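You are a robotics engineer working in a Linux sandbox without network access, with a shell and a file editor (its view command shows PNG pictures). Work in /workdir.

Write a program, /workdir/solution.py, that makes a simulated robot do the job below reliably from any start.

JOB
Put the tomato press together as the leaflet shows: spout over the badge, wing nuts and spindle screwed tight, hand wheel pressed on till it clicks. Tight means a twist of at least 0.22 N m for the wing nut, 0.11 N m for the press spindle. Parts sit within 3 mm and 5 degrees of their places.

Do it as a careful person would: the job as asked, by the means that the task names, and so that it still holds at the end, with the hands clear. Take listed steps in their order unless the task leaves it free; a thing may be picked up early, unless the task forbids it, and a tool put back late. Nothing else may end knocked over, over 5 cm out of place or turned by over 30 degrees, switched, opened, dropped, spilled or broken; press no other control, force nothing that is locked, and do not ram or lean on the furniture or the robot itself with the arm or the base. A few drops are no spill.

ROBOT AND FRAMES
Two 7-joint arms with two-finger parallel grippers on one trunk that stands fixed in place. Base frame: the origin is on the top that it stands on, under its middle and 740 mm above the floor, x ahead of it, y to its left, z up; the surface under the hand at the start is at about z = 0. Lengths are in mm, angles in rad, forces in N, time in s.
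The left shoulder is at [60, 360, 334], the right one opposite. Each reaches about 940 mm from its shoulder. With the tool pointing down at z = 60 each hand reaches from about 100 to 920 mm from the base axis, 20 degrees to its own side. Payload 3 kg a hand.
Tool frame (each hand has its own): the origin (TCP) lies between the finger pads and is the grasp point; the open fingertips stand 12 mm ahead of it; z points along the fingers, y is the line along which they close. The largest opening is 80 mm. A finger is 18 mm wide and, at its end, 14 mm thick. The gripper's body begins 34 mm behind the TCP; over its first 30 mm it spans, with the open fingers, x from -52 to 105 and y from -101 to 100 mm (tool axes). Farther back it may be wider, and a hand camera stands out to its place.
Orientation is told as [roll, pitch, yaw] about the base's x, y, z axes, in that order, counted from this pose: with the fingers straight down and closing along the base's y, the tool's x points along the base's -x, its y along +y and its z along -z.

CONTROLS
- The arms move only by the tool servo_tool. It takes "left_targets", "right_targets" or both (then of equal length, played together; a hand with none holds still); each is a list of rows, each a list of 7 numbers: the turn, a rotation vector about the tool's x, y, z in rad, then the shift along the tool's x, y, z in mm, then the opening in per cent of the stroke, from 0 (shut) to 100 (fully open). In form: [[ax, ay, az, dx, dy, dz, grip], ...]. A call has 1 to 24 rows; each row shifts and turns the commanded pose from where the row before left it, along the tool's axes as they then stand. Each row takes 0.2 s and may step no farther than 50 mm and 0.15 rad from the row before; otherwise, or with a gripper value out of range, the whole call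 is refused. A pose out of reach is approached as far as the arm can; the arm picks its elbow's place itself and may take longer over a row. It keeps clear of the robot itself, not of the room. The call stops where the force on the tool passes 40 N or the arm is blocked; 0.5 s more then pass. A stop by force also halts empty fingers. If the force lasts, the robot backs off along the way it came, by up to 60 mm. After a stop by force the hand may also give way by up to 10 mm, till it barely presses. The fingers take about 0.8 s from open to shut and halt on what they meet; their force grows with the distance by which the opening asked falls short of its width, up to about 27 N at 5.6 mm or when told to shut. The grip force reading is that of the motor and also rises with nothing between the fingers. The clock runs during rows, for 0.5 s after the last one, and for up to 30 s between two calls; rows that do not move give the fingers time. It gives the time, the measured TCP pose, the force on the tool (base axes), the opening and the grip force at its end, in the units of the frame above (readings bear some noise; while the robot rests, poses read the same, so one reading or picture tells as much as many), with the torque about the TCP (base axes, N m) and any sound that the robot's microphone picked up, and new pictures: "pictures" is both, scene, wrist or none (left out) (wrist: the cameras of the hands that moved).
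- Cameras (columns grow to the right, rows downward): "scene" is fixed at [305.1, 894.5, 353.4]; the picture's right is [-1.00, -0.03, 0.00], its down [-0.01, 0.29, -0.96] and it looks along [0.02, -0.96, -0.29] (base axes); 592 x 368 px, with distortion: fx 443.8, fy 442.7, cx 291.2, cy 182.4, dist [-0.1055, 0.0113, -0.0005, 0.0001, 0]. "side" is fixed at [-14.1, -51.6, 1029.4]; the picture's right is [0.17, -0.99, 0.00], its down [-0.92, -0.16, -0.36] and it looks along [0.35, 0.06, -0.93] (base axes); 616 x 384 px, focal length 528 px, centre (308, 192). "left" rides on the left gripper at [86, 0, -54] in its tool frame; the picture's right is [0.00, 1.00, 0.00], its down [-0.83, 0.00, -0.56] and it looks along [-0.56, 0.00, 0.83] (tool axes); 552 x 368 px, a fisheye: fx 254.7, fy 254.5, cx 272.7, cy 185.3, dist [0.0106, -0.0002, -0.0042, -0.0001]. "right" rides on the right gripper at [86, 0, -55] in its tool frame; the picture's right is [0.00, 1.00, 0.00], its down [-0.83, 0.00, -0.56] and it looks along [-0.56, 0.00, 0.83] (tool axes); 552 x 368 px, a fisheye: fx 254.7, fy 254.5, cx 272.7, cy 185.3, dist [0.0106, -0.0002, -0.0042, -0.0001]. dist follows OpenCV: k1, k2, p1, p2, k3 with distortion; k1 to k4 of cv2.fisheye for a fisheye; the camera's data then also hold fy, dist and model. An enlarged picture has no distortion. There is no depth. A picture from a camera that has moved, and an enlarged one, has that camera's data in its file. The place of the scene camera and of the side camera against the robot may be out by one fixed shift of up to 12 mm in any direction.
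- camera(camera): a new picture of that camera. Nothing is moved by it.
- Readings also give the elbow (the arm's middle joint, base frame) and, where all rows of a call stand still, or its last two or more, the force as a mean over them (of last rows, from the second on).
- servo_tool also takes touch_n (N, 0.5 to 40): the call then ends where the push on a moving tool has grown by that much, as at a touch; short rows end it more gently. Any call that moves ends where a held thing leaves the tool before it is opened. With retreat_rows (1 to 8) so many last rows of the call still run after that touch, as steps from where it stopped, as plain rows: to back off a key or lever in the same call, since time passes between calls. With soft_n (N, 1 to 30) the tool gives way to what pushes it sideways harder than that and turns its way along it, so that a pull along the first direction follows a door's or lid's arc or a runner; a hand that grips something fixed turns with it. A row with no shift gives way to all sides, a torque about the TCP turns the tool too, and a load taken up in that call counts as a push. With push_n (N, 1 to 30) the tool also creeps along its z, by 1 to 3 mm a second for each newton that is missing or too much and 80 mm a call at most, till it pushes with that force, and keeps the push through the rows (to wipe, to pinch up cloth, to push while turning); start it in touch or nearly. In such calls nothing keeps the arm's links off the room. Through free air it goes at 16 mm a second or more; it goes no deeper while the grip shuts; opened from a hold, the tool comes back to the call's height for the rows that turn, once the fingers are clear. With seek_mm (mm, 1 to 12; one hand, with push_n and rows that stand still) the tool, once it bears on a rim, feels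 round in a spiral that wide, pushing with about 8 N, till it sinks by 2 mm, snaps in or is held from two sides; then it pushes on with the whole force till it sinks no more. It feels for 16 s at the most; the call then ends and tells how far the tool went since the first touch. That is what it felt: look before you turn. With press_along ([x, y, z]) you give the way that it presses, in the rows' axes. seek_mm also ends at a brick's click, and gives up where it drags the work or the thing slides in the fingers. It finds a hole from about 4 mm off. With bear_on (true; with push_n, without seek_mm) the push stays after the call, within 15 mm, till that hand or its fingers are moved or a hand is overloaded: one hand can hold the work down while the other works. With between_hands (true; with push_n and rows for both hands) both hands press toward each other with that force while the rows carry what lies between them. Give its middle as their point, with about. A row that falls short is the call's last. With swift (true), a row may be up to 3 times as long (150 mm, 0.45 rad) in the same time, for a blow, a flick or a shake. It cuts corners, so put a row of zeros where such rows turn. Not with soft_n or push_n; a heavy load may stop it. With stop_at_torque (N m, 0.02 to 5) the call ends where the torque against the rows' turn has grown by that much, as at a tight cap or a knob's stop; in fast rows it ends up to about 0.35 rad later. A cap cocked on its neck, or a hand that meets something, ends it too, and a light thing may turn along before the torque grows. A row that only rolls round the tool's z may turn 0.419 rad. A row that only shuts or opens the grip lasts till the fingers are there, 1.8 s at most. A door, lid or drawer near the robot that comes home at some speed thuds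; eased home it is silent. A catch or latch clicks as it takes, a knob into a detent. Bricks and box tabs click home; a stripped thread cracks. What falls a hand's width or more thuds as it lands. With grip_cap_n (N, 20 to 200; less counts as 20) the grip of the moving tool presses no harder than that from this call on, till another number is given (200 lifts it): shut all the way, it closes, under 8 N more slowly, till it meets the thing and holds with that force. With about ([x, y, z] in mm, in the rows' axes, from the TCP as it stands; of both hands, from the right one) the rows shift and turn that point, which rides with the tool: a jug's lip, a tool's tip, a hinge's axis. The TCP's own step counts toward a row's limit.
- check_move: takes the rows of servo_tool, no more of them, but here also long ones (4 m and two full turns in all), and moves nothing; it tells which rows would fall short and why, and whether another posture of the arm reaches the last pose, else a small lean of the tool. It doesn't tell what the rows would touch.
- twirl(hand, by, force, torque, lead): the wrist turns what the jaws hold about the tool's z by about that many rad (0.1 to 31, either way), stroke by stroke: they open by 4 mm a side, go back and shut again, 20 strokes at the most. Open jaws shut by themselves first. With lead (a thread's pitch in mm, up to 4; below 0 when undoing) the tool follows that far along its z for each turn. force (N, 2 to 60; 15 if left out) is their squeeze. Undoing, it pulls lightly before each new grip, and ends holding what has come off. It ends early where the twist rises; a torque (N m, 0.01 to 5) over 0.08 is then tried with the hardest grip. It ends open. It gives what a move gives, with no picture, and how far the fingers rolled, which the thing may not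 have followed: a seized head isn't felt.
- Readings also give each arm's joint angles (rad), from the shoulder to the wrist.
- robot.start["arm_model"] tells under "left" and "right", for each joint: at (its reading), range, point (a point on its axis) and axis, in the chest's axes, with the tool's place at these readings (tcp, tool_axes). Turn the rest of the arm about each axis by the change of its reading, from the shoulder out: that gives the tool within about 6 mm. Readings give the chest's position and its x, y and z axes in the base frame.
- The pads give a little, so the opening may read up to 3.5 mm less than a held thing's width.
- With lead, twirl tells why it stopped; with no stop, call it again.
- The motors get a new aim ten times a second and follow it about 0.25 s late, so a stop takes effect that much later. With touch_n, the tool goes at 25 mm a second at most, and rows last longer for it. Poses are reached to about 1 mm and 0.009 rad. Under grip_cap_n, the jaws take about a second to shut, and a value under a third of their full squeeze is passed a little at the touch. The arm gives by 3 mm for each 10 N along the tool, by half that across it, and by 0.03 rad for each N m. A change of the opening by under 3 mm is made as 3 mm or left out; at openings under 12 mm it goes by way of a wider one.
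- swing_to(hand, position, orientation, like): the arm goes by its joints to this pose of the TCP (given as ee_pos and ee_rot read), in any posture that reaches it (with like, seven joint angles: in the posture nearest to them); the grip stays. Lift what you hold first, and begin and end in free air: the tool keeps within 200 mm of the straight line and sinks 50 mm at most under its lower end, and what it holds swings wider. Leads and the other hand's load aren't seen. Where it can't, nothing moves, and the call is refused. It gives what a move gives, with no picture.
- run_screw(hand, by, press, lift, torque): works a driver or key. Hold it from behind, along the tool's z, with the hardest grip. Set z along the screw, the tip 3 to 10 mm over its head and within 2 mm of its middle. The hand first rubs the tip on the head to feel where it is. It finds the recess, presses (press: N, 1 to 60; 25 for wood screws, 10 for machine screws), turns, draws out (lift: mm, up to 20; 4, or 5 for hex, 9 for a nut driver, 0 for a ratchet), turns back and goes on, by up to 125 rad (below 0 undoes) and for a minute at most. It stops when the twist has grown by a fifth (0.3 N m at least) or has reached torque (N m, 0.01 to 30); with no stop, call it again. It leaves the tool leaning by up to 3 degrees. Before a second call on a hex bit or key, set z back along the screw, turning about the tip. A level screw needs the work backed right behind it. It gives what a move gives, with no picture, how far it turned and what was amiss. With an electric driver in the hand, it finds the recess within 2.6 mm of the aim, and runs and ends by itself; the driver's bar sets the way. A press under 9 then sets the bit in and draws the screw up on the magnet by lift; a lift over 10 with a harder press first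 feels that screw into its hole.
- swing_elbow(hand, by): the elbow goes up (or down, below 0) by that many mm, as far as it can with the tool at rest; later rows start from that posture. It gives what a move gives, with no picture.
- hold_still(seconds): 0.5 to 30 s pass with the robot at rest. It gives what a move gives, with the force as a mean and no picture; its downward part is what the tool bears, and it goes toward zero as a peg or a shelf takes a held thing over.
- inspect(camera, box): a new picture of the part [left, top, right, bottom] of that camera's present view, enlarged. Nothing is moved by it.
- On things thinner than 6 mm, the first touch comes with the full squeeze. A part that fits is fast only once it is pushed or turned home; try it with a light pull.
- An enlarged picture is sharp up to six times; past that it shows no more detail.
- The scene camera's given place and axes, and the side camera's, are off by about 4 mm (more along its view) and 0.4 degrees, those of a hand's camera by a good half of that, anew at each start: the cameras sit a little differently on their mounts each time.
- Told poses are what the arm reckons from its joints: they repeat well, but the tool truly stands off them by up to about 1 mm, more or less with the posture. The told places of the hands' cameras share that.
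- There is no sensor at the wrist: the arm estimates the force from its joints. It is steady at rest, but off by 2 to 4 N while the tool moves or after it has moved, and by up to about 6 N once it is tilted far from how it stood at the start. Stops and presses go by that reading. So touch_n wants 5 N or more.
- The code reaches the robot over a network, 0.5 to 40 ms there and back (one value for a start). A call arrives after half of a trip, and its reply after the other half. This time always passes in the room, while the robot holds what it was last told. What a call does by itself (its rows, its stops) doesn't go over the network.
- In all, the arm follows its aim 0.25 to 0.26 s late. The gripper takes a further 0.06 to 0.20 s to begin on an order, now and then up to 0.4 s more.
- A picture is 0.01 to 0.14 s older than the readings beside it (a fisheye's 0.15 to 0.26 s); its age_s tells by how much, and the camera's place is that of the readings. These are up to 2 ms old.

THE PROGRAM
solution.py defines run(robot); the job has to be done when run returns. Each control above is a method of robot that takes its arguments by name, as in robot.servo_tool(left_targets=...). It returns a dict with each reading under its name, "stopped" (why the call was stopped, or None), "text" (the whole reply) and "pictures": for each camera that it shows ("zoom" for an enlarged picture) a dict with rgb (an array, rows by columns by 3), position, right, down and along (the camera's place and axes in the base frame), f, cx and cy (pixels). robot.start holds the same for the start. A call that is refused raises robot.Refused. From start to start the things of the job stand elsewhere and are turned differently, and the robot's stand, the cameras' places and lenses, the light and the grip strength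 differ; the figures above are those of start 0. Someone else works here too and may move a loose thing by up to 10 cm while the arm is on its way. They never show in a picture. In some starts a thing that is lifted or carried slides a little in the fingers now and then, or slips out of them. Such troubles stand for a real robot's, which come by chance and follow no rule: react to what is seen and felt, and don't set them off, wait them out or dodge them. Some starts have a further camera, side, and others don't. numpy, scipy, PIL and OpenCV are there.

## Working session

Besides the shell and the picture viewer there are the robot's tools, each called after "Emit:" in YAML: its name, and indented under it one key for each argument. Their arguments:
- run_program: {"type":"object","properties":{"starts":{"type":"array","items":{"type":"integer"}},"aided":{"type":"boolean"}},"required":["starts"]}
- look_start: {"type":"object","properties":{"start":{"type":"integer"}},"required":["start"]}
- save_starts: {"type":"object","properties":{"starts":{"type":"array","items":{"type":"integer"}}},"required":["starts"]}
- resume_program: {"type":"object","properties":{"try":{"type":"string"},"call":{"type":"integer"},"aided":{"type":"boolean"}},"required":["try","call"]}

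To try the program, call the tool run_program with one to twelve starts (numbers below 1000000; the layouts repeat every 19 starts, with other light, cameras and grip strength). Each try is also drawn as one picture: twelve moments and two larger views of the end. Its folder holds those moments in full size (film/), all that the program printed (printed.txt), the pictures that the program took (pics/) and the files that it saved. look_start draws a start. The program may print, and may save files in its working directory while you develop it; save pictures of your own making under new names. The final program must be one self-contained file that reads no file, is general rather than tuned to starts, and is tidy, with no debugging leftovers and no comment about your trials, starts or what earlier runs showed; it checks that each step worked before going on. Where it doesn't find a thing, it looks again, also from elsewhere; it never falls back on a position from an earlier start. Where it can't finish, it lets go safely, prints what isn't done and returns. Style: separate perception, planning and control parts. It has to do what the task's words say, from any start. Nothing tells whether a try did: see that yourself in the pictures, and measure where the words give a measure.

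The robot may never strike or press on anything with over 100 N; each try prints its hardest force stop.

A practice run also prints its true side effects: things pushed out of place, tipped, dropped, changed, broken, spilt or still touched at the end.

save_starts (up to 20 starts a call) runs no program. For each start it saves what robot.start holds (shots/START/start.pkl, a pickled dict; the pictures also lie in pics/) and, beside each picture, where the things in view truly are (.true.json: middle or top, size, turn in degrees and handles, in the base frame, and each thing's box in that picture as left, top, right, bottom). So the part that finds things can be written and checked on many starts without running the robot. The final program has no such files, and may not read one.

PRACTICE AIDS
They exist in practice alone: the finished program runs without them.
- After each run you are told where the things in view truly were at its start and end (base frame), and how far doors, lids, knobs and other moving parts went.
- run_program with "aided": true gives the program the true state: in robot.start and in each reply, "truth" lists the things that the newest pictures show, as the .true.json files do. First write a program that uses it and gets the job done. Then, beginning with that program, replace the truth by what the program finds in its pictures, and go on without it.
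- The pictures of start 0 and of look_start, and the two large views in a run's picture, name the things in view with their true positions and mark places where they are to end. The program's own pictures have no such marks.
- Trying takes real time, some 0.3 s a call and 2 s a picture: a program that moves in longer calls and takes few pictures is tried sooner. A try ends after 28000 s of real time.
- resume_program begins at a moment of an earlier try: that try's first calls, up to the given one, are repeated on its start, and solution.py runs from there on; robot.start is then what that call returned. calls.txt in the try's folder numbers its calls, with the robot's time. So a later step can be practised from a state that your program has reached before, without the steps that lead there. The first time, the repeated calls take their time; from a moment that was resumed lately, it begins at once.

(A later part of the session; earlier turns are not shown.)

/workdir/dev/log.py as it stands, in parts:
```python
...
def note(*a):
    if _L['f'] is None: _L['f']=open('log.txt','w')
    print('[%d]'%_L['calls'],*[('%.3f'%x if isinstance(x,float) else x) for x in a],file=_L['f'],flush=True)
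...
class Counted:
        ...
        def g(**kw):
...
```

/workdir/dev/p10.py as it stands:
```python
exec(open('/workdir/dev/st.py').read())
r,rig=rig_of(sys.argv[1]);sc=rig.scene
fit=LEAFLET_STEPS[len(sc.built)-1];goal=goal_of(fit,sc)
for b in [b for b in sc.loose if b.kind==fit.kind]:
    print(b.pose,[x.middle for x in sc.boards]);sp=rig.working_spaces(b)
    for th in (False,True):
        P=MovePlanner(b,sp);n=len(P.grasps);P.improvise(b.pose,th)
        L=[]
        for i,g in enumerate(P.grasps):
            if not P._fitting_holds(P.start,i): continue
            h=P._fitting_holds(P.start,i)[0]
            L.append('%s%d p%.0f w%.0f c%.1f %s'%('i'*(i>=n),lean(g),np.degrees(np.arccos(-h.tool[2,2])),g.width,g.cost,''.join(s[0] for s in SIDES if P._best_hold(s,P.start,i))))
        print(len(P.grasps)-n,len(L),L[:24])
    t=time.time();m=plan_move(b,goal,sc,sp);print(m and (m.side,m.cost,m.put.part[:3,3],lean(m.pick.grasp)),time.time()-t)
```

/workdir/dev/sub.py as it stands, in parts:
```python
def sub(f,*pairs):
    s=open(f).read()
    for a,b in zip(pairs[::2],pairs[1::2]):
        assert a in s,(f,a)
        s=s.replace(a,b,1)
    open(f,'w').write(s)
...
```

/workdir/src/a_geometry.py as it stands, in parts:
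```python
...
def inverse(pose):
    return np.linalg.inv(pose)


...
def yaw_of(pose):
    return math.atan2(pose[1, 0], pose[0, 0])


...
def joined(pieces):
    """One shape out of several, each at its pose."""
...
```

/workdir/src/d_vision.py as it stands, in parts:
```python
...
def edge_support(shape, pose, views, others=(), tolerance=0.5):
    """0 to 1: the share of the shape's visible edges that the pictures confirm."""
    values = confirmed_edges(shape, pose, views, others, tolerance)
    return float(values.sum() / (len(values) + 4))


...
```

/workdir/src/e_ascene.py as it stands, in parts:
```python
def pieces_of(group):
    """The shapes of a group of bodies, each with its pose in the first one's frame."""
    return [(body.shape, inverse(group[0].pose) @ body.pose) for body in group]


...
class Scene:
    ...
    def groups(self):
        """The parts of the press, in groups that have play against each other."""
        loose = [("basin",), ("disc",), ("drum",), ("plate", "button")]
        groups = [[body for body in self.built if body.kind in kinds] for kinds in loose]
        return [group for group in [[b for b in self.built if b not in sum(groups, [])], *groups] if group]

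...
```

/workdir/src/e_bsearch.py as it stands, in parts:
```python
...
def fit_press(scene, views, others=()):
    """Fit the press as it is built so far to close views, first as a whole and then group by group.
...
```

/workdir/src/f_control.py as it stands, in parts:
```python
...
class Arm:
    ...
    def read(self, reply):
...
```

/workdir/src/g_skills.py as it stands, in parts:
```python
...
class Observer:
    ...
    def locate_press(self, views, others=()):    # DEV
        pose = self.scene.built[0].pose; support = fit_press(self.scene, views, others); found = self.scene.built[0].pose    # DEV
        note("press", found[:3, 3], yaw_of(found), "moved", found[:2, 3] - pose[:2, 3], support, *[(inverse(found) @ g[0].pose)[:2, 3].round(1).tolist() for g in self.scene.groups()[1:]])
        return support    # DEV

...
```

```bash
cd /workdir && wc -l src/* && cat build.py && grep -n "locate_press" src/*
```

```text
   254 src/a_geometry.py
   127 src/b_parts.py
   163 src/c_robot.py
   268 src/d_vision.py
    77 src/e_ascene.py
   351 src/e_bsearch.py
   301 src/e_planning.py
   408 src/e_zgrasps.py
   219 src/f_control.py
   413 src/g_skills.py
   206 src/h_task.py
  2787 total
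"""build.py [final | extra files]: concatenates src/*.py into solution.py; 'final' strips the dev lines"""
import sys,glob,re
src=''.join(open(f).read() for f in sorted(glob.glob('src/*.py')))
if sys.argv[1:]==['final']:
    src=''.join(l for l in src.splitlines(True) if not re.match(r'\s*(note|show)\(',l) and '# DEV' not in l)
else:
    src+=''.join(open(f).read() for f in ['dev/log.py']+sys.argv[1:])
compile(src,'solution.py','exec');open('solution.py','w').write(src)
src/g_skills.py:176:    def locate_press(self, views, others=()):    # DEV
src/g_skills.py:191:            if self.locate_press(views) < 0.35:
src/g_skills.py:223:            self.locate_press(views, [(body.shape, body.pose)])
```

```bash
cd /workdir && cat src/g_skills.py
```

```text
# ======================================================================================
# Control II: both arms among the things on the table
# ======================================================================================

TALLEST_LOOSE_THING = 160.0


class Rig:
    """Moves the arms without collisions."""

    def __init__(self, robot, scene):
        self.scene = scene
        self.arms = {side: Arm(robot, side) for side in SIDES}

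    def other(self, arm):
        return self.arms["left" if arm.side == "right" else "right"]

    def holder(self):
        """The arm that has a part in its fingers, if any."""
        return next((arm for arm in self.arms.values() if arm.load), None)

    def heights(self, without=(), besides=()):
        """Until the leaflet has been seen, the far part of the table is kept clear of."""
        heights = HeightMap([*self.scene.bodies([*without, *(arm.load for arm in self.arms.values())]), *besides])
        heights = heights if self.scene.built else heights.raised(TALLEST_LOOSE_THING, 100.0)
        return heights if self.scene.others else heights.raised(SHAPES["leaflet"].high[2] + 7, 540.0)

    def space(self, arm, heights=None, other_joints=None):
        other = self.other(arm)
        return FreeSpace(heights or self.heights(), self.scene.walls, arm.model, other.model,
                         other.joints if other_joints is None else other_joints)

    def spaces(self, arm):
        """The arm's free space if loose things might stand anywhere, and as they were last seen."""
        heights = self.heights()
        return self.space(arm, heights.raised(TALLEST_LOOSE_THING, 100.0)), self.space(arm, heights)

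    def working_spaces(self, body, besides=()):
        """Each arm's free space for handling this part, with the other arm parked."""
        heights = self.heights([body], besides)
        return {side: self.space(arm, heights, parking_for(self.other(arm).model, self.scene))
                for side, arm in self.arms.items()}

    def rise(self, arm, spaces):
        """Lift the hand straight up to where it may travel."""
        for _ in range(8):
            for space in spaces:
                top = space.above(arm.joints, arm.points())
                if top is not None:
                    return None if top is arm.joints else arm.go(arm.model.tool(top))
            if spaces[-1].hovers([arm.pose], arm.points())[0]:
                return None
            arm.go(moved(arm.pose, 25 * UP), touch_n=BUMP)

    def cross(self, arm, joints, spaces):
        """Swing from one posture over the things to another one."""
        points = arm.points()
        for _ in range(5):
            path = next(filter(None, (space.path(arm.joints, joints, points) for space in spaces)), None)
            if path is None:
                break
            refused = next((r for r in map(arm.swing, path) if r is not None), None)
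            if refused is None:
                return
            arm.model.shun(refused)
            if spaces[-1].way_free(arm.joints, [arm.pose, arm.model.tool(refused)], points):
                arm.move(arm.model.tool(refused))
            if not arm.model.welcome(joints)[0]:
                if distance_between(arm.pose, arm.model.tool(joints)) < 5:
                    return
                break
        raise NoWay(f"the {arm.side} arm finds no way to where it is needed")

    def travel(self, arm, joints):
        """Take the arm to a posture: up, across, and down with care."""
        spaces = self.spaces(arm)
        self.rise(arm, spaces)
        top = spaces[0].above(joints, arm.points())
        self.cross(arm, joints if top is None else top, spaces)
        if distance_between(arm.pose, arm.model.tool(joints)) > 8:
            arm.go(arm.model.tool(joints), step=10.0, touch_n=BUMP)

    def is_parked(self, arm):
        return np.abs(arm.joints - parking_for(arm.model, self.scene)).max() < 0.2

    def park(self, arm):
        if not self.is_parked(arm):
            self.travel(arm, parking_for(arm.model, self.scene))

    def working_arm(self):
        return min(self.arms.values(), key=self.is_parked)

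    def take_turn(self, side):
        """The arm of that side, with the other one out of its way."""
        self.park(self.other(self.arms[side]))
        return self.arms[side]


# ======================================================================================
# Control III: going to look
# ======================================================================================

class Observer:
    """Takes the pictures that tell where things are, and keeps the scene up to date."""

    # The lines across the table along which each hand looks, at first and when something is missing.
    LANES = [{"left": 290, "right": -220}, {"left": 120, "right": -380}, {"left": 440, "right": -50}]
    TABLE_FRAMES = (((-180, -165), (45, 60)), ((-45, -165), (180, 60)))
    ROOM_FRAMES = (((-180, -170), (180, 70)),)
    STEPS_ASIDE = [(0, 0, 0)] + [(reach * math.cos(a), reach * math.sin(a), lift)
                                 for a in circle_of(12) for reach in (45, 80) for lift in (0, 30, 70)]

    def __init__(self, rig):
        self.rig, self.scene = rig, rig.scene

    def _look_from(self, arm, eye, aim, frames):
        joints = self.rig.spaces(arm)[0].lookout(eye, aim, arm.joints, arm.points())
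        if joints is None:
            return []
        self.rig.travel(arm, joints)
        arm.rest()
        return [arm.zoom(*frame) for frame in frames]

    def _sweep(self, side, y):
        """Pictures of a strip of the table from three places, and one of the room behind it."""
        arm = self.rig.take_turn(side)
        if not arm.load:
            arm.set_opening(FULL_GAP)
        views = [view for eye in ((450, y, 420), (210, y + 110, 420), (210, y - 110, 420))
                 for view in self._look_from(arm, eye, (325, y, 0), self.TABLE_FRAMES)]
        wide = [] if self.scene.others else self._look_from(arm, (230, y - 60, 450), (600, y - 170, 50), self.ROOM_FRAMES)
        if views and not arm.wood.any():
            arm.wood[:] = wood_chroma(views)
        return views, wide

    def survey(self, wanted):
        """Look over the whole table, and from more places until the press and the wanted kinds of part are found."""
        views, wide_views = [], []
        holder = self.rig.holder()
        for lanes in self.LANES:
            for side in sorted(SIDES, key=lambda s: self.rig.is_parked(self.rig.arms[s])):
                near, wide = self._sweep(side, lanes[side])
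                views, wide_views = views + near, wide_views + wide
            if wide_views:
                read_walls(self.scene, views + wide_views)
            press_found = read_table(self.scene, views, wide_views, holder and holder.load)
            note("survey", [(b.kind, b.middle.round()) for b in self.scene.bodies()])
            if press_found and set(wanted) <= {body.kind for body in self.scene.loose}:
                return

    def close_views(self, arm, subjects, margin, others):
        """Pictures of each subject (some points) from two places near the hand's pose, to which it returns."""
        home, space, hand = arm.pose, self.rig.space(arm), arm.points()
        points = np.concatenate([subject[::len(subject) // 40 + 1] for subject in subjects])
        poses = [moved(home, step) for step in self.STEPS_ASIDE]
        ways = [[home, placed(home, [*home[:2, 3], pose[2, 3]]), pose] for pose in poses]
        sights = unit([(pose @ CAMERA_MOUNT)[:3, 3] - points.mean(0) for pose in poses])
        shares = np.array([arm.share_seen(pose, points, others) for pose in poses])
        merits = shares / (shares.max() + 0.01) + 0.3 * sights[:, 2] - 0.002 * np.array(self.STEPS_ASIDE)[:, 2]
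        merits[0] += 0.1
        pairs = merits + merits[:, None] + 1.6 * np.minimum(np.arccos(np.clip(sights @ sights.T, -1, 1)), 0.5)
        free = functools.lru_cache(None)(lambda k: k == 0 or space.way_free(arm.joints, ways[k], hand))
        ranked = (divmod(k, len(poses)) for k in np.argsort(-pairs, axis=None))
        views = []
        for k in sorted(set(next(pair for pair in ranked if free(pair[0]) and free(pair[1]))), reverse=True):
            if k and "force" in str(arm.move(*ways[k][1:])):
                raise Trouble(f"the {arm.side} hand met something on its way to a look")
            arm.rest()
            views += [arm.photo(subject, margin) for subject in subjects]
            if k:
                arm.go(*ways[k][1::-1])
        return views

    def locate_press(self, views, others=()):    # DEV
        pose = self.scene.built[0].pose; support = fit_press(self.scene, views, others); found = self.scene.built[0].pose    # DEV
        note("press", found[:3, 3], yaw_of(found), "moved", found[:2, 3] - pose[:2, 3], support, *[(inverse(found) @ g[0].pose)[:2, 3].round(1).tolist() for g in self.scene.groups()[1:]])
        return support    # DEV

    def locate_support(self, arm, hold, place):
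        """The pose, measured from close by, of the thing onto which the held part is to go."""
        support, shape = place.support, arm.load.shape
        middles = [(x, 0, 0) for x in COLUMNS] if arm.load.kind == "crossbar" else [(0, 0, 0)]
        radius = 5.0 if arm.load.kind in ("crossbar", "sleeve", "washer", "nut", "button") else shape.high[0] + 8
        ring = np.array([(radius * math.cos(a), radius * math.sin(a), place.entry + 1) for a in circle_of(12)])
        others = self.scene.blockers([arm.load, support])
        views = self.close_views(arm, [apply(hold.part, ring + middle) for middle in middles], 22.0, others)
        doubt, widest = (1e-4, 1e-4, 0.01, 3, 3, 2), 3.0
        if support in self.scene.built:
            if self.locate_press(views) < 0.35:
                show(views, self.scene.blockers([arm.load]))
                raise Trouble("the press is not where it was")
            doubt, widest = (1e-4, 1e-4, 0.005, 1, 1, 0.7), 1.5
        others = self.scene.blockers([arm.load, support])
        pose, _ = best_fit(support.shape, support.pose, views, doubt, others, widest=widest)
        note("support", support.kind, pose[:3, 3], "moved", pose[:3, 3] - support.pose[:3, 3], _)
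        show(views, [(support.shape, pose)], others)
        if support not in self.scene.built:
            support.pose = pose
        return pose

    def go_above(self, body):
        """The arm whose camera looks down on a part from close by. If none does, one is brought there."""
        arm = self.rig.working_arm()
        if arm.pose[2, 2] < -0.8 and np.linalg.norm(arm.pose[:3, 3] - body.middle) < 160 or self.rig.holder():
            return arm
        spaces = self.rig.working_spaces(body, [body])
        for height, x, side in itertools.product((190, 270), (50, -50, 110), (arm.side, self.rig.other(arm).side)):
            looker = self.rig.arms[side]
            joints = spaces[side].lookout(body.middle + (x, 0, height), body.middle, looker.joints, looker.points())
            if joints is not None:
                self.rig.travel(self.rig.take_turn(side), joints)
                return looker
        return arm

    def examine(self, arm, body):
        """Measure a loose part's pose from close by; if it is on the press, the press's too."""
        mark = LOOKS[body.kind].mark or body.shape
        subject = np.concatenate([body.surface(9.0), apply(body.pose, mark.surface(2.0 if mark is not body.shape else 9.0))])
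        views = self.close_views(arm, [subject], 14.0, self.scene.blockers())
        if self.scene.built[0].covers(body.middle) and body.middle[2] > BASE_TOP:
            self.locate_press(views, [(body.shape, body.pose)])
        area = body.middle[:2] + np.array([[-1], [1]]) * (15 + body.shape.reach / 3)
        match = Search(body.kind, views, self.scene, area, without=[body]).close_up(body.pose)
        note("examine", body.kind, match.body.middle, tilt_of(match.body.pose), "moved", match.body.middle - body.middle, match.likeness)
        show(views, [(body.shape, match.body.pose)], self.scene.blockers([body]))
        if match.likeness < PLAUSIBLE + 0.1:
            raise Trouble(f"the {body.kind} is not where it was")
        body.pose, body.examined = match.body.pose, True

    def measure_grip(self, arm):
        """Measure how the held part sits in the fingers."""
        body = arm.load
        arm.rest()
        view = arm.photo(apply(arm.pose @ arm.grip, body.shape.surface(9.0)), 8.0)
        view.pose, view.blockers = inverse(arm.pose) @ view.pose, arm.blockers(np.eye(4))[:2]
        grip, support = held_pose(body.shape, arm.first_grip, arm.grip, view, [arm.last_down, -arm.pose[2, :3]])
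        note("grip", body.kind, arm.gap, (grip @ inverse(arm.first_grip))[:3, 3], rotation_vector(grip @ inverse(arm.first_grip)), support)
        show([view], [(body.shape, grip)])
        arm.grip, arm.last_down = grip, -arm.pose[2, :3]


# ======================================================================================
# Control IV: taking and placing parts
# ======================================================================================

class Handler:
    """Picks parts up and sets them down."""

    def __init__(self, rig, observer):
        self.rig, self.scene, self.observer = rig, rig.scene, observer

    def approach(self, arm, body, hold, keep_upright=False):
        """Hover over a part and look at it. Returns the tool's pose for the grip, or None if the part
        lies so differently that the grip has to be planned again."""
        arm.set_opening(hold.opening)
        self.rig.travel(arm, hold.hover)
        self.observer.examine(arm, body)
        if not keep_upright:
            self.scene.set_down(body)
        tool = nearest_alike(body.kind, body.upright_pose if keep_upright else body.pose, hold.part) @ hold.grasp.pose
        miss = (tool - hold.tool)[:3, 3] * [1, 1, 0.7]
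        if np.linalg.norm(miss) < 3.5 and angle_between(tool, hold.tool) < 0.1:
            return tool
        note("replan", miss, angle_between(tool, hold.tool))
        return None

    def reach(self, arm, body, tool):
        """Bring the open fingers down around a part: right down to the ground, if a thin one lies there."""
        tips = apply(tool, finger_points(arm.gap, 3.0))
        grounded = body.kind in ("nut", "washer") and (tips[:, 2] - self.scene.ground(tips)).min() < 2.2
        arm.settle(moved(tool, 22 * UP), tolerance=0.6, lean=0.02)
        stop = arm.lower(arm.pose[2, 3] - tool[2, 3] + 0.2, 2.0, touch_n=TOUCH + 1)
        note("down", bool(stop), arm.pose[:3, 3] - tool[:3, 3], arm.force)
        if arm.pose[2, 3] > tool[2, 3] + 3:
            raise Trouble(f"the fingers met something on their way to the {body.kind}")
        if grounded and not stop:
            stop = arm.lower(6.0, 0.8, touch_n=TOUCH - 1)
            note("grounded", bool(stop), arm.pose[:3, 3] - tool[:3, 3], arm.force)
        elif stop and not grounded:
            arm.lower(-0.8, 1.0)

    def close_on(self, arm, body, hold):
        """Shut the fingers on a part. If they get no good grip, they leave it again. Returns whether they hold it."""
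        width = hold.grasp.width
        arm.shut_gently(width)
        note("shut", arm.gap, arm.force)
        by_wing_tips = body.kind == "nut" and width > 38
        least = 39.7 - 0.4 * body.fumbles if by_wing_tips else max(width / 2, width - 5.0) - 0.5
        if least < arm.gap < min(1.5 * width, width + 5.0):
            return True
        body.fumbles += 1
        self.let_go(arm, hold)
        if body.fumbles % 3 == 0:
            raise Trouble(f"the fingers do not close on the {body.kind} as they should")
        return False

    def pick(self, arm, body, hold, tool):
        """Take a part and lift it. Returns whether it is in the fingers."""
        hover = arm.pose[2, 3]
        self.reach(arm, body, tool)
        if not self.close_on(arm, body, hold):
            return False
        arm.take(body, moved(inverse(arm.pose) @ tool, (0, -(inverse(arm.pose) @ tool)[1, 3], 0)) @ inverse(hold.grasp.pose))
        if arm.lower(-12.0, 4.0, touch_n=BUMP):
            self.let_go(arm, hold)
            raise Trouble(f"the {body.kind} does not come up")
        arm.go(placed(arm.pose, [*arm.pose[:2, 3], hover]), step=20.0)
        self.observer.measure_grip(arm)
        return True

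    def insert(self, arm, target, hold, place):
        """Lower the held part onto its seat by feel. Returns whether it got there."""
        tool = target @ inverse(arm.grip)
        arm.settle(moved(tool, (place.entry + 5) * UP), arm.grip[:3, 3], lean=0.008)
        end = hold.rise if place.drop else -3.0
        entered = tool[2, 3] + max(place.entry - 5, 4)
        if not arm.feel_down(entered, 1.0) and arm.pose[2, 3] > tool[2, 3] + place.entry - 3 > tool[2, 3] + 3:
            arm.seek()
        for height, step in ((4 + hold.rise, 4.0), (end, 1.0)):
            if arm.pose[2, 3] > entered + 2 or not arm.feel_down(tool[2, 3] + height, step):
                break
        note("inserted", apply(arm.pose, arm.grip[:3, 3]) - target[:3, 3], arm.force, arm.torque)
        return arm.pose[2, 3] < tool[2, 3] + hold.rise + 3.0

    def put(self, arm, hold, place):
        """Take the held part to a place and seat it there, still holding it.
        Returns False if it has shifted in the fingers so far that the move has to be planned again."""
        if has_shifted(arm.grip, hold):
            return False
        self.rig.travel(arm, hold.hover)
        hover, seat = arm.pose, place.support and inverse(place.support.pose) @ hold.part
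        for _ in range(3):
            if place.support:
                hold = hold._replace(part=self.observer.locate_support(arm, hold, place) @ seat)
            self.observer.measure_grip(arm)
            if has_shifted(arm.grip, hold):
                return False
            if self.insert(arm, hold.part, hold, place):
                arm.load.pose, arm.load.moves = place.at_rest(hold.part), arm.load.moves + 1
                return True
            arm.go(placed(arm.pose, [*arm.pose[:2, 3], hover[2, 3]]), hover, step=10.0)
        raise Trouble(f"the {arm.load.kind} does not go into its place")

    def centre(self, arm):
        """Slide the held part, and whatever it touches, to the middle of the press."""
        aside = (self.scene.built[0].pose - arm.pose @ arm.grip)[:3, 3] * (1, 1, 0)
        note("centre", aside)
        if np.linalg.norm(aside) > 0.5:
            arm.settle(moved(arm.pose, aside + 2.0 * UP), arm.grip[:3, 3], lean=0.02)
            arm.feel_down(arm.pose[2, 3] - 4.0, 1.0)
            arm.load.pose = moved(arm.load.pose, aside)

    def let_go(self, arm, hold):
        arm.load = None
        arm.set_opening(hold.opening)
        note("open", arm.gap, arm.force)
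        arm.lower(-12.0, 4.0)
        arm.go(placed(arm.pose, [*arm.pose[:2, 3], arm.model.tool(hold.hover)[2, 3]]), step=25.0)


def has_shifted(grip, hold):
    """Whether a part sits in the fingers so differently that the hand may lack room."""
    change = grip @ hold.grasp.pose
    return np.linalg.norm(change[:3, 3]) > 2.5 or np.linalg.norm(rotation_vector(change)) > 0.07


class Fastener:
    """Screws or presses a part home. The hand is on it already, in line with it."""

    TWIST_RESERVE = 3.0    # the wrist's torque is only an estimate, and includes the fingers' rubbing

    @staticmethod
    def run_down(arm, thread, height):
        """Spin a part down its thread, for as long as the hand stays over it. Returns whether it came to a stop."""
        start, travel = arm.pose[:3, 3], 0.0
        while travel < height + 2 * thread.pitch:
            rolled, stop = arm.twirl(3 * math.pi, thread)
            if stop or rolled < 0.1 or np.linalg.norm((arm.pose[:3, 3] - start)[:2]) > 2.5:
                return "twist" in str(stop)
            travel += thread.pitch * rolled / (2 * math.pi)
            arm.settle(placed(upright(arm.pose, 0.0, -UP), start - min(travel, height) * UP), tolerance=0.7, lean=0.02)
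        return False

    def tighten(self, arm, thread):
        """One stroke in small steps, until the part resists hard, or fairly hard for long. Returns whether it does."""
        arm.rest()
        idle, twists = arm.twist(), [0.0] * 12
        while len(twists) < 76 and not arm.rows([[0, 0, 0.05, 0, 0, 0]]) and arm.model.slack(arm.joints) > 0.03:
            twists.append(arm.twist() - idle)
            if max(twists[-1], 1.5 * np.median(twists[-12:])) > self.TWIST_RESERVE * thread.tight:
                note("tighten", np.array(twists[12:]), arm.gap)
                return True
        note("tighten FAILED", np.array(twists[12:]), arm.gap)
        return False

    @staticmethod
    def push(arm, force):
        """Push straight down, then ease off. Returns whether something was heard to click."""
        arm.rows([[0.0] * 6] * 15, push_n=force)
        note("push", arm.pose[:3, 3], arm.force, arm.reply.get("heard"))
        clicked = any(sound in str(arm.reply.get("heard")) for sound in ("click", "snap"))
        arm.rows([[0.0] * 6] * 10, push_n=1.0)
        return clicked

    def press(self, arm):
        """Press a part home. Returns whether it clicked, or else holds against a light pull."""
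        if self.push(arm, 26.0):
            return True
        holds = bool(arm.lower(-7.0, 0.5, touch_n=TOUCH))
        note("pull", holds, arm.pose[:3, 3], arm.force)
        return self.push(arm, 30.0) or holds
```

```bash
cd /workdir && cat src/h_task.py src/e_ascene.py && sed -n 200,351p src/e_bsearch.py
```

```text
# ======================================================================================
# The job, step by step
# ======================================================================================

class Assembler:
    """Carries out the leaflet's steps, and goes on from whatever it finds when one goes wrong."""

    ACTIONS_PER_STEP, TROUBLES_PER_STEP = 40, 12
    SEATED = 2.0    # a part that is seen within this height of its seat counts as seated

    def __init__(self, robot):
        self.scene = Scene()
        self.rig = Rig(robot, self.scene)
        self.observer = Observer(self.rig)
        self.handler = Handler(self.rig, self.observer)
        self.fastener = Fastener()

    def prepare(self):
        for arm in self.rig.arms.values():
            arm.move(placed(arm.pose, [430, max(arm.pose[1, 3], -350), 370]))
            for _ in range(3):
                if arm.calibrate():
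                    break
                arm.move(moved(arm.pose, (-40, 0, 0)))
        self.observer.survey([fit.kind for fit in LEAFLET_STEPS])
        if not self.scene.built:
            raise Trouble("the base of the press is nowhere to be seen")

    def carry_out(self, fit):
        troubles, in_doubt = 0, False
        for _ in range(self.ACTIONS_PER_STEP):
            try:
                if in_doubt:
                    self.hands_up()
                    self.observer.survey([fit.kind])
                    in_doubt = False
                done = self.advance(fit)
                if done:
                    return self.scene.build(done)
            except Trouble as trouble:
                troubles, in_doubt = troubles + 1, in_doubt or not isinstance(trouble, NoWay)
                note("TROUBLE", trouble)
                if troubles == self.TROUBLES_PER_STEP:
                    raise
                print(f"At the {fit.kind}: {trouble}. Looking again.")
        raise Trouble(f"the {fit.kind} does not come to sit as it should")

    def advance(self, fit):
        """Do the next thing that this step needs. Returns the part once it is seen to be in place and fast."""
        if any(self.lay_aside(body) for body in self.in_the_way(fit)):
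            return None
        holder = self.rig.holder()
        bodies = [holder.load] if holder else [body for body in self.scene.loose if body.kind == fit.kind]
        if not bodies or bodies[0].kind != fit.kind:
            raise Trouble(f"no {fit.kind} is at hand")
        body = min(bodies, key=lambda body: height_over_seat(body, fit, self.scene))
        height = math.inf if holder else height_over_seat(body, fit, self.scene)
        near = not holder and np.linalg.norm((body.middle - seat_of(fit, self.scene)[:3, 3])[:2]) < 15
        if near and not body.examined:
            return self.observer.examine(self.observer.go_above(body), body)
        if height > fit.stand_off + self.SEATED:
            return self.bring(fit, bodies)
        if fit.stand_off:
            return self.fasten(fit, body, height)
        return self.check(self.observer.go_above(body), body, fit)

    def check(self, arm, body, fit):
        """Look at a part. Returns it if it is on its seat."""
        self.observer.examine(arm, body)
        note("CHECK", fit.kind, (inverse(self.scene.part(fit.mate).pose) @ body.pose)[:3, 3] - fit.seat, yaw_of(inverse(self.scene.built[0].pose) @ body.pose), height_over_seat(body, fit, self.scene))
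        if height_over_seat(body, fit, self.scene) > self.SEATED:
            return None
        seat = seat_of(fit, self.scene)
        body.pose = placed(body.upright_pose, [*(body.upright_pose if fit.loose else seat)[:2, 3], seat[2, 3]])
        if fit.kind == "crossbar":
            body.pose = nearest_alike(fit.kind, seat, body.pose)
        return body

    def plan(self, body, goal):
        holder = self.rig.holder()
        held = holder and (holder.side, Grasp(inverse(holder.grip), holder.gap + 1.0))
        return plan_move(body, goal, self.scene, self.rig.working_spaces(body), held)

    def carry(self, body, move):
        """Take a part to where the move ends. Returns the arm that then holds it there, or None."""
        note("=====", body.kind, move.side, "held" if self.rig.holder() else body.middle, math.degrees(math.acos(-min(move.pick.grasp.pose[2, 2], 1) * .99999)), move.pick.grasp.width, move.cost, move.put.part[:3, 3], tilt_of(move.put.part), move.pick.opening, move.put.opening, move.put.rise)
        arm, body.snug = self.rig.take_turn(move.side), False
        if not arm.load:
            tool = self.handler.approach(arm, body, move.pick)
            if tool is None or not self.handler.pick(arm, body, move.pick, tool):
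                return None
        return arm if self.handler.put(arm, move.put, move.place) else None

    def in_the_way(self, fit):
        """The parts of later steps that are in the fingers, or that the crossbar would shut in."""
        holder = self.rig.holder()
        if holder or fit.kind != "crossbar":
            return [holder.load] if holder and holder.load.kind != fit.kind else []
        crossbar = Body(fit.kind, seat_of(fit, self.scene))
        return [body for body in self.scene.loose if body.kind != fit.kind and crossbar.covers(body.middle, -SHUT_IN)
                and not plan_move(body, None, self.scene, self.rig.working_spaces(body, [crossbar]))]

    def lay_aside(self, body):
        """Move a part to an open spot. Returns whether there is a way to do so."""
        move = self.plan(body, None)
        arm = move and self.carry(body, move)
        if arm:
            self.handler.let_go(arm, move.put)
        return bool(move)

    def bring(self, fit, bodies):
        """Make one move toward the goal with the handiest of these parts."""
        goal = goal_of(fit, self.scene)
        plans = [(move, body) for body in bodies for move in [self.plan(body, goal)] if move]
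        if not plans:
            return self.look_closer(bodies)
        move, body = min(plans, key=lambda plan: (plan[0].place is not goal, plan[0].cost))
        arm = self.carry(body, move)
        if not arm:
            return None
        if move.place is goal and goal.straight:
            return self.drive_home(arm, body, fit, move.put, fit.stand_off)
        if move.place is goal and fit.loose:
            self.handler.centre(arm)
        self.handler.let_go(arm, move.put)
        return None

    def look_closer(self, bodies):
        """No grip was found on these parts; perhaps one of them lies otherwise than it seemed from afar."""
        body = next((body for body in bodies if not body.examined), None)
        if not body:
            raise Trouble(f"no way was found to take the {bodies[0].kind} to its place")
        self.observer.examine(self.observer.go_above(body), body)
        self.scene.set_down(body)

    def fasten(self, fit, body, height):
        """Take a part that has been started on its seat from above, and drive it on."""
        body.snug = body.snug and height < self.SEATED
        by_wings = fit.kind == "nut" and body.snug
        found = MovePlanner(body, self.rig.working_spaces(body), WING_FORK if by_wings else None).hold_from_above()
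        if not found:
            raise Trouble(f"neither hand gets above the {fit.kind}")
        note("===== fasten", fit.kind, height, found[0], found[1].cost, found[1].joints)
        arm, hold = self.rig.take_turn(found[0]), found[1]
        tool = self.handler.approach(arm, body, hold, keep_upright=True)
        if tool is None or abs(height_over_seat(body, fit, self.scene) - height) > self.SEATED:
            return None
        self.handler.reach(arm, body, tool)
        if by_wings:
            arm.set_opening(hold.grasp.width)
        elif not self.handler.close_on(arm, body, hold):
            return None
        return self.drive_home(arm, body, fit, hold, height)

    def drive_home(self, arm, body, fit, hold, height):
        """Press, spin down or tighten the part in the fingers. Returns it if it is then fast on its seat."""
        fast = False
        if not fit.thread:
            fast = self.fastener.press(arm)
        elif body.snug:
            fast = body.snug = self.fastener.tighten(arm, fit.thread)
        else:
            body.snug = self.fastener.run_down(arm, fit.thread, height)
        body.pose = placed(upright(arm.pose @ inverse(hold.grasp.pose)), seat_of(fit, self.scene)[:3, 3])
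        if hold.grasp is WING_FORK[0]:
            body.pose = body.pose @ rot_z(FORK_LAG)
            arm.rows([[0, 0, -FORK_LAG / 3, 0, 0, 0]] * 3)
        self.handler.let_go(arm, hold._replace(opening=max(hold.opening, arm.opening)))
        seated = self.check(arm, body, fit)
        return seated if fast else None

    def hands_up(self):
        """Open the fingers that hold no part, and lift both hands clear of everything."""
        for arm in self.rig.arms.values():
            if not arm.load and arm.opening < arm.gap - 1:
                arm.set_opening(min(arm.gap + 9, FULL_GAP))
            self.rig.rise(arm, self.rig.spaces(arm))

    def retire(self):
        """Lay down what is still held, and take both hands away."""
        self.hands_up()
        for _ in range(3):
            if self.rig.holder():
                self.lay_aside(self.rig.holder().load)
        for arm in self.rig.arms.values():
            self.rig.park(arm)


def run(robot):
    robot = Counted(robot)    # DEV
    assembler, steps = Assembler(robot), list(LEAFLET_STEPS)
    try:
        assembler.prepare()
        while steps:
            save_state(steps[0].kind, assembler.rig)    # DEV
            assembler.carry_out(steps[0])
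            steps.pop(0)
        print("The press is put together.")
    except (Trouble, robot.Refused) as trouble:
        print(f"Stopped, as {trouble}. Not done: {', '.join(fit.kind for fit in steps)}.")
    try:
        assembler.retire()
    except (Trouble, robot.Refused) as trouble:
        print(f"The hands could not be taken away, as {trouble}.")


def pieces_of(group):
    """The shapes of a group of bodies, each with its pose in the first one's frame."""
    return [(body.shape, inverse(group[0].pose) @ body.pose) for body in group]


def move_group(group, pose):
    """Move bodies together, so that the first one comes to this pose."""
    for body, (_, relative) in zip(group, pieces_of(group)):
        body.pose = pose @ relative


class Scene:
    """What is known about the table."""

    def __init__(self):
        self.loose, self.built, self.boards, self.others = [], [], [], []
        self.walls = (690.0, -530.0)

    def bodies(self, without=()):
        return [b for b in self.loose + self.built + self.boards + self.others if b not in without]

    def blockers(self, without=()):
        return [(b.shape, b.pose) for b in self.loose + self.built if b not in without]

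    def part(self, kind):
        return next(b for b in self.built if b.kind == kind)

    def build(self, body):
        """From now on the body is a part of the press."""
        self.loose.remove(body)
        self.built.append(body)

    def groups(self):
        """The parts of the press, in groups that have play against each other."""
        loose = [("basin",), ("disc",), ("drum",), ("plate", "button")]
        groups = [[body for body in self.built if body.kind in kinds] for kinds in loose]
        return [group for group in [[b for b in self.built if b not in sum(groups, [])], *groups] if group]

    def flats(self):
        """The level tops on which things may lie: (body, height of its top)."""
        tops = {"base": BASE_TOP, "crossbar": 16.0, "drying board": BOARD_TOP, "peg board": BOARD_TOP}
        return [(b, b.pose[2, 3] + tops[b.kind]) for b in self.boards + self.built if b.kind in tops]

    def ground(self, points, inset=0.0):
        """The height of the top that lies under each point."""
        heights = np.zeros(len(points))
        for body, top in self.flats():
            heights[body.covers(points, inset) & (points[:, 2] > top - 20)] = top
        for peg in self.pegs(WASHER_PEGS):
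            heights[np.linalg.norm(points[:, :2] - peg[:2, 3], axis=1) < 7 - inset / 2] = WASHER_PEG_TOP
        return heights

    def clearance(self, body):
        """How far a body is above what it lies on."""
        points = body.surface(3.0)
        return (points[:, 2] - self.ground(points, 2.5)).min()

    def set_down(self, body):
        """Take out a small error in the height at which a loose body was seen."""
        clearance = self.clearance(body)
        if abs(clearance) < 6:
            body.pose = moved(body.pose, -clearance * UP)

    def resting_places(self, places):
        """Those of the places at which a thing could lie, each at the height of what it would lie on."""
        keep = (places[:, 0] < self.walls[0]) & (places[:, 1] > self.walls[1])
        places = places[keep]
        found = [places + self.ground(places + 20 * UP)[:, None] * UP]
        found += [places[body.covers(places)] + top * UP for body, top in self.flats() if top > 50]
        for peg in self.pegs(WASHER_PEGS):
            found.append(places[np.linalg.norm(places[:, :2] - peg[:2, 3], axis=1) < 12] + WASHER_PEG_TOP * UP)
        return np.concatenate(found)

    def pegs(self, frames):
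        return [board.pose @ frame for board in self.boards if board.kind == "peg board" for frame in frames]
                [b for b in self.blockers if np.linalg.norm(apply(b[1], b[0].middle) - middle) < 250]
                + [(shape, pose @ seat) for shape, seat in self.carried])

    def refined(self, pose, widest=None, level=None):
        """The best match near this pose. A thing that starts out level stays so."""
        views, others = self.surroundings(pose)
        level = abs(pose[2, 2]) > 0.99999 if level is None else level
        doubt = (1e-4, 1e-4, 0.3, 20, 20, 1.5) if level else (0.25, 0.25, 0.3, 6, 6, 3)
        spreads = [s for s in (8.0, 4.0, 2.0) if s < (widest or 1.4 * self.tolerance)] + [1.0, 0.5]
        body = Body(self.kind, fit_pose(self.shape, pose, views, spreads, doubt, others))
        edges = confirmed_edges(self.shape, body.pose, views, others)
        colour = min(1.0, self.least_colour + tint_share(LOOKS[self.kind].tint, self.shape, body.pose, views, others) / 0.8)
        likeness = colour * edges.sum() / (len(edges) + 8)
        points = body.surface(6.0)
        clearance = abs((points[:, 2] - self.scene.ground(points)).min())
        merit = likeness + 0.1 * math.log(1 + len(edges) / max(len(views), 1)) + 0.04 * level
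        return Match(body, likeness, merit - (0 if level else 0.025 * np.clip(clearance - 1.5, 0, 4)))

    def polished(self, match, turn_doubt=math.pi):
        """The match, or a better one right beside it."""
        body = match.body
        if LOOKS[self.kind].mark:
            match = self.refined(turned_by_mark(body, *self.surroundings(body.pose), turn_doubt), 1.5)
        starts = [moved(match.body.pose, 3 * np.array([math.cos(a), math.sin(a), 0])) for a in circle_of(4)]
        if self.kind == "nut":
            starts += [match.body.pose @ rot_z(roll) for roll in (-NUT_ROLL, NUT_ROLL)]
        matches = [match] + [self.refined(pose, 1.5) for pose in starts]
        if self.kind in GRASPS:
            matches.append(self.refined(match.body.pose, 2.5, level=False))
        return max(matches, key=lambda m: m.merit)

    def distinct(self, matches):
        kept = []
        for match in sorted(matches, key=lambda m: -m.merit):
            if not any(overlap(match.body, other) for other in self.known + [m.body for m in kept]):
                kept.append(match)
        return kept

    def best(self, count, hints=()):
        """Up to so many bodies. If the hints are borne out, no other pose is tried."""
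        matches = [self.refined(pose) for pose in hints]
        if sum(m.likeness > SURE for m in self.distinct(matches)) >= count:
            return [m.body for m in self.distinct(matches)[:count]]
        for tilt in LOOKS[self.kind].tilts:
            sure = [m.body.middle for m in self.distinct(matches) if m.likeness > SURE]
            poses = self.rough_poses(tilt, 2 * count + 1) if len(sure) < count else self.rough_poses(tilt, 2 * count, sure)
            matches += [self.refined(pose) for pose in poses]
        matches = self.distinct(matches)
        matches[:count] = [self.polished(m) for m in matches[:count]]
        note(self.kind, [(round(m.likeness, 2), m.body.middle.round(), round(math.degrees(tilt_of(m.body.pose)))) for m in matches[:count + 1]])
        return [m.body for m in matches[:count] if m.likeness > PLAUSIBLE]

    def mark_shows(self, match):
        mark, pose = LOOKS[self.kind].mark, match.body.pose
        return not mark or edge_support(mark, pose, self.views, [(self.shape, pose), *self.blockers], 0.7) > 0.5

    def close_up(self, pose):
        """The best match in close views of a thing that should lie at this pose. Colour counts for
        little here, as polished parts mirror what is around them."""
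        self.least_colour = 0.7
        match = self.polished(max((self.refined(pose, widest) for widest in (1.5, 5.0)), key=lambda m: m.merit), 0.25)
        if match.likeness < 0.7 or not self.mark_shows(match):
            poses = [pose for tilt in LOOKS[self.kind].tilts for pose in self.rough_poses(tilt, 3)]
            match = self.polished(max([match] + [self.refined(pose) for pose in poses], key=lambda m: m.merit))
        return match if self.mark_shows(match) else match._replace(likeness=0.0)


def overlap(body, other):
    """Whether two bodies claim the same place."""
    apart = np.linalg.norm(body.middle - other.middle)
    if "board" in body.kind:
        return other.shape.reach > 160 and other.covers(body.surface(12.0)).mean() > 0.1
    if body.kind == other.kind:
        return apart < 0.8 * np.sort(body.shape.high - body.shape.low)[1]
    return "board" not in other.kind and apart < body.shape.reach + other.shape.reach and \
        other.shape.contains(apply(inverse(other.pose), body.surface(6.0)), 1.0).mean() > 0.15


def fit_press(scene, views, others=()):
    """Fit the press as it is built so far to close views, first as a whole and then group by group.
    Returns how well they confirm it."""
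    whole, pose, doubt = joined(pieces_of(scene.built)), scene.built[0].pose, (1e-4, 1e-4, 0.02, 3, 3, 1e-3)
    fits = [best_fit(whole, pose, views, doubt, others)]
    for x, y in ((4, 0), (-4, 0), (0, 4), (0, -4)) if fits[0][1] < 0.56 else ():
        fits.append(best_fit(whole, pose @ shift(x, y), views, doubt, others, widest=1.5))
    move_group(scene.built, max(fits, key=lambda fit: fit[1])[0])
    for group in scene.groups() if scene.built[1:] else ():
        around = [(body.shape, body.pose) for body in scene.built if body not in group] + list(others)
        doubt = (1e-4, 1e-4, 0.005, 1, 1, 1e-3)
        move_group(group, best_fit(joined(pieces_of(group)), group[0].pose, views, doubt, around, widest=1.5)[0])
    return edge_support(joined(pieces_of(scene.built)), scene.built[0].pose, views, others, 0.3)


def table_edge(views, axis, distances, span):
    """Where the wood ends along a base axis: that of the distances at which it gives way to grey."""
    steps = []
    for view in views:
        points = np.zeros((len(distances), len(span), 3))
        points[..., axis], points[..., 1 - axis] = distances[:, None], span
        grey = np.where(view.shows(points), look_up(view.chroma, view.project(points))[..., 0], np.nan)
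        steps.append(grey[:-6] - grey[6:])
    steps = np.concatenate(steps, 1)
    seen = np.isfinite(steps).sum(1)
    drop = np.clip(np.nan_to_num(steps), -0.2, 0.2).sum(1) / (seen + 20)
    note("edge", axis, distances[3 + np.argmax(drop)], drop.max())
    return distances[3 + np.argmax(drop)] if drop.max() > 0.03 else None


def usual_poses(kind, scene):
    """Where parts of this kind are kept when they are on their pegs."""
    pegs = {"sleeve": (SLEEVE_PEGS, BOARD_TOP), "washer": (WASHER_PEGS, WASHER_PEG_TOP)}
    frames, height = pegs.get(kind, ((), 0))
    return [moved(peg, height * UP) for peg in scene.pegs(frames)]


def read_walls(scene, views):
    front = table_edge(views, 0, np.arange(620, 1000, 2.0), np.arange(-500, 600, 10.0))
    side = table_edge(views, 1, np.arange(-470, -900, -2.0), np.arange(100, 680, 10.0))
    scene.walls = (front - 3 if front else scene.walls[0], side + 3 if side else scene.walls[1])


def read_table(scene, views, wide_views, held=None):
    """Bring the scene up to date from pictures of the whole table. Returns whether they show the press."""
    before, scene.loose = [body for body in scene.loose if body is not held], []
    present = [body.kind for body in scene.built + [held] if body]
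    if not scene.others:
        scene.others = Search("leaflet", views + wide_views, scene).best(1)
    boards, scene.boards = scene.boards, []
    for kind in ("drying board", "peg board"):
        known = [board for board in boards if board.kind == kind]
        scene.boards += Search(kind, views, scene).best(1, [board.pose for board in known]) or known
    press, scene.built = scene.built, []
    found = Search("base", views, scene, carried=pieces_of(press)[1:]).best(1, [base.pose for base in press[:1]])
    if press:
        for base in found:
            base.pose = base.pose @ rot_z(math.pi * (base.pose[:2, 0] @ press[0].pose[:2, 0] < 0))
    else:
        found = [base for base in found if badge_contrast(base.pose, views) > 0.6]
    for body in scene.boards + found:
        body.pose = moved(body.pose, -body.pose[2, 3] * UP)
    scene.built = press or found
    if found:
        move_group(scene.built, found[0].pose)
    for kind in LOOKS:
        count = sum(fit.kind == kind for fit in LEAFLET_STEPS) - present.count(kind)
        if kind in GRASPS and count:
            hints = [body.pose for body in before if body.kind == kind] + usual_poses(kind, scene)
            scene.loose += Search(kind, views, scene).best(count, hints)
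    for body in scene.loose:
        scene.set_down(body)
    scene.loose += [held] if held else []
    return bool(found)
```

```bash
cd /workdir && cat dev/sub.py && python3 - <<'EOF'
exec(open('dev/sub.py').read())
sub('src/g_skills.py','''    def locate_press(self, views, others=()):    # DEV
        pose = self.scene.built[0].pose; support = fit_press(self.scene, views, others); found = self.scene.built[0].pose    # DEV
        note("press", found[:3, 3], yaw_of(found), "moved", found[:2, 3] - pose[:2, 3], support, *[(inverse(found) @ g[0].pose)[:2, 3].round(1).tolist() for g in self.scene.groups()[1:]])
        return support    # DEV

''','', 'if self.locate_press(views) < 0.35:','if fit_press(self.scene, views) < 0.35:','self.locate_press(views, [(body.shape, body.pose)])','fit_press(self.scene, views, [(body.shape, body.pose)])')
sub('src/e_bsearch.py','''    return edge_support(joined(pieces_of(scene.built)), scene.built[0].pose, views, others, 0.3)
''','''    support = edge_support(joined(pieces_of(scene.built)), scene.built[0].pose, views, others, 0.3)
    note("press", scene.built[0].pose[:3, 3], yaw_of(scene.built[0].pose), "moved", scene.built[0].pose[:2, 3] - pose[:2, 3], support, *[(inverse(scene.built[0].pose) @ g[0].pose)[:2, 3].round(1).tolist() for g in scene.groups()[1:]])
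    return support
''')
EOF
grep -n "locate_press" src/* dev/*.py | head; python3 build.py && python3 dev/p10.py '039_start53/state_0*button*' 2>&1 | tail -20
```

```text
def sub(f,*pairs):
    s=open(f).read()
    for a,b in zip(pairs[::2],pairs[1::2]):
        assert a in s,(f,a)
        s=s.replace(a,b,1)
    open(f,'w').write(s)
def cut(f,a,b,new):
    s=open(f).read();i=s.index(a);j=s.index(b,i) if b else len(s)
    open(f,'w').write(s[:i]+new+s[j:])
[[   0.99   -0.11   -0.00  229.27]
 [   0.11    0.99    0.00 -340.12]
 [  -0.00   -0.00    1.00    6.07]
 [   0.00    0.00    0.00    1.00]] [array([340.55, 344.74,   4.00]), array([ 339.69, -198.71,   21.00])]
0 14 ['0 p0 w24 c0.0 ', '0 p0 w24 c0.5 ', '15 p15 w24 c0.2 ', '15 p15 w24 c0.7 ', '15 p15 w24 c0.2 ', '15 p15 w24 c0.7 ', '30 p30 w24 c0.3 ', '30 p30 w24 c0.8 ', '30 p30 w24 c0.3 ', '30 p30 w24 c0.8 ', '40 p40 w24 c0.4 ', '40 p40 w24 c0.9 ', '50 p50 w24 c0.5 ', '50 p50 w24 c1.0 ']
653 666 ['0 p0 w24 c0.0 ', '0 p0 w24 c0.5 ', '15 p15 w24 c0.2 ', '15 p15 w24 c0.7 ', '15 p15 w24 c0.2 ', '15 p15 w24 c0.7 ', '30 p30 w24 c0.3 ', '30 p30 w24 c0.8 ', '30 p30 w24 c0.3 ', '30 p30 w24 c0.8 ', '40 p40 w24 c0.4 ', '40 p40 w24 c0.9 ', '50 p50 w24 c0.5 ', '50 p50 w24 c1.0 ', 'i55 p55 w24 c1.6 ', 'i55 p55 w24 c1.6 ', 'i50 p50 w24 c1.5 ', 'i50 p50 w24 c1.5 ', 'i45 p45 w24 c1.5 ', 'i45 p45 w24 c1.5 lr', 'i40 p40 w24 c1.4 lr', 'i40 p40 w24 c1.4 lr', 'i35 p35 w24 c1.4 ', 'i35 p35 w24 c1.4 lr']
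None 3.151212692260742
```

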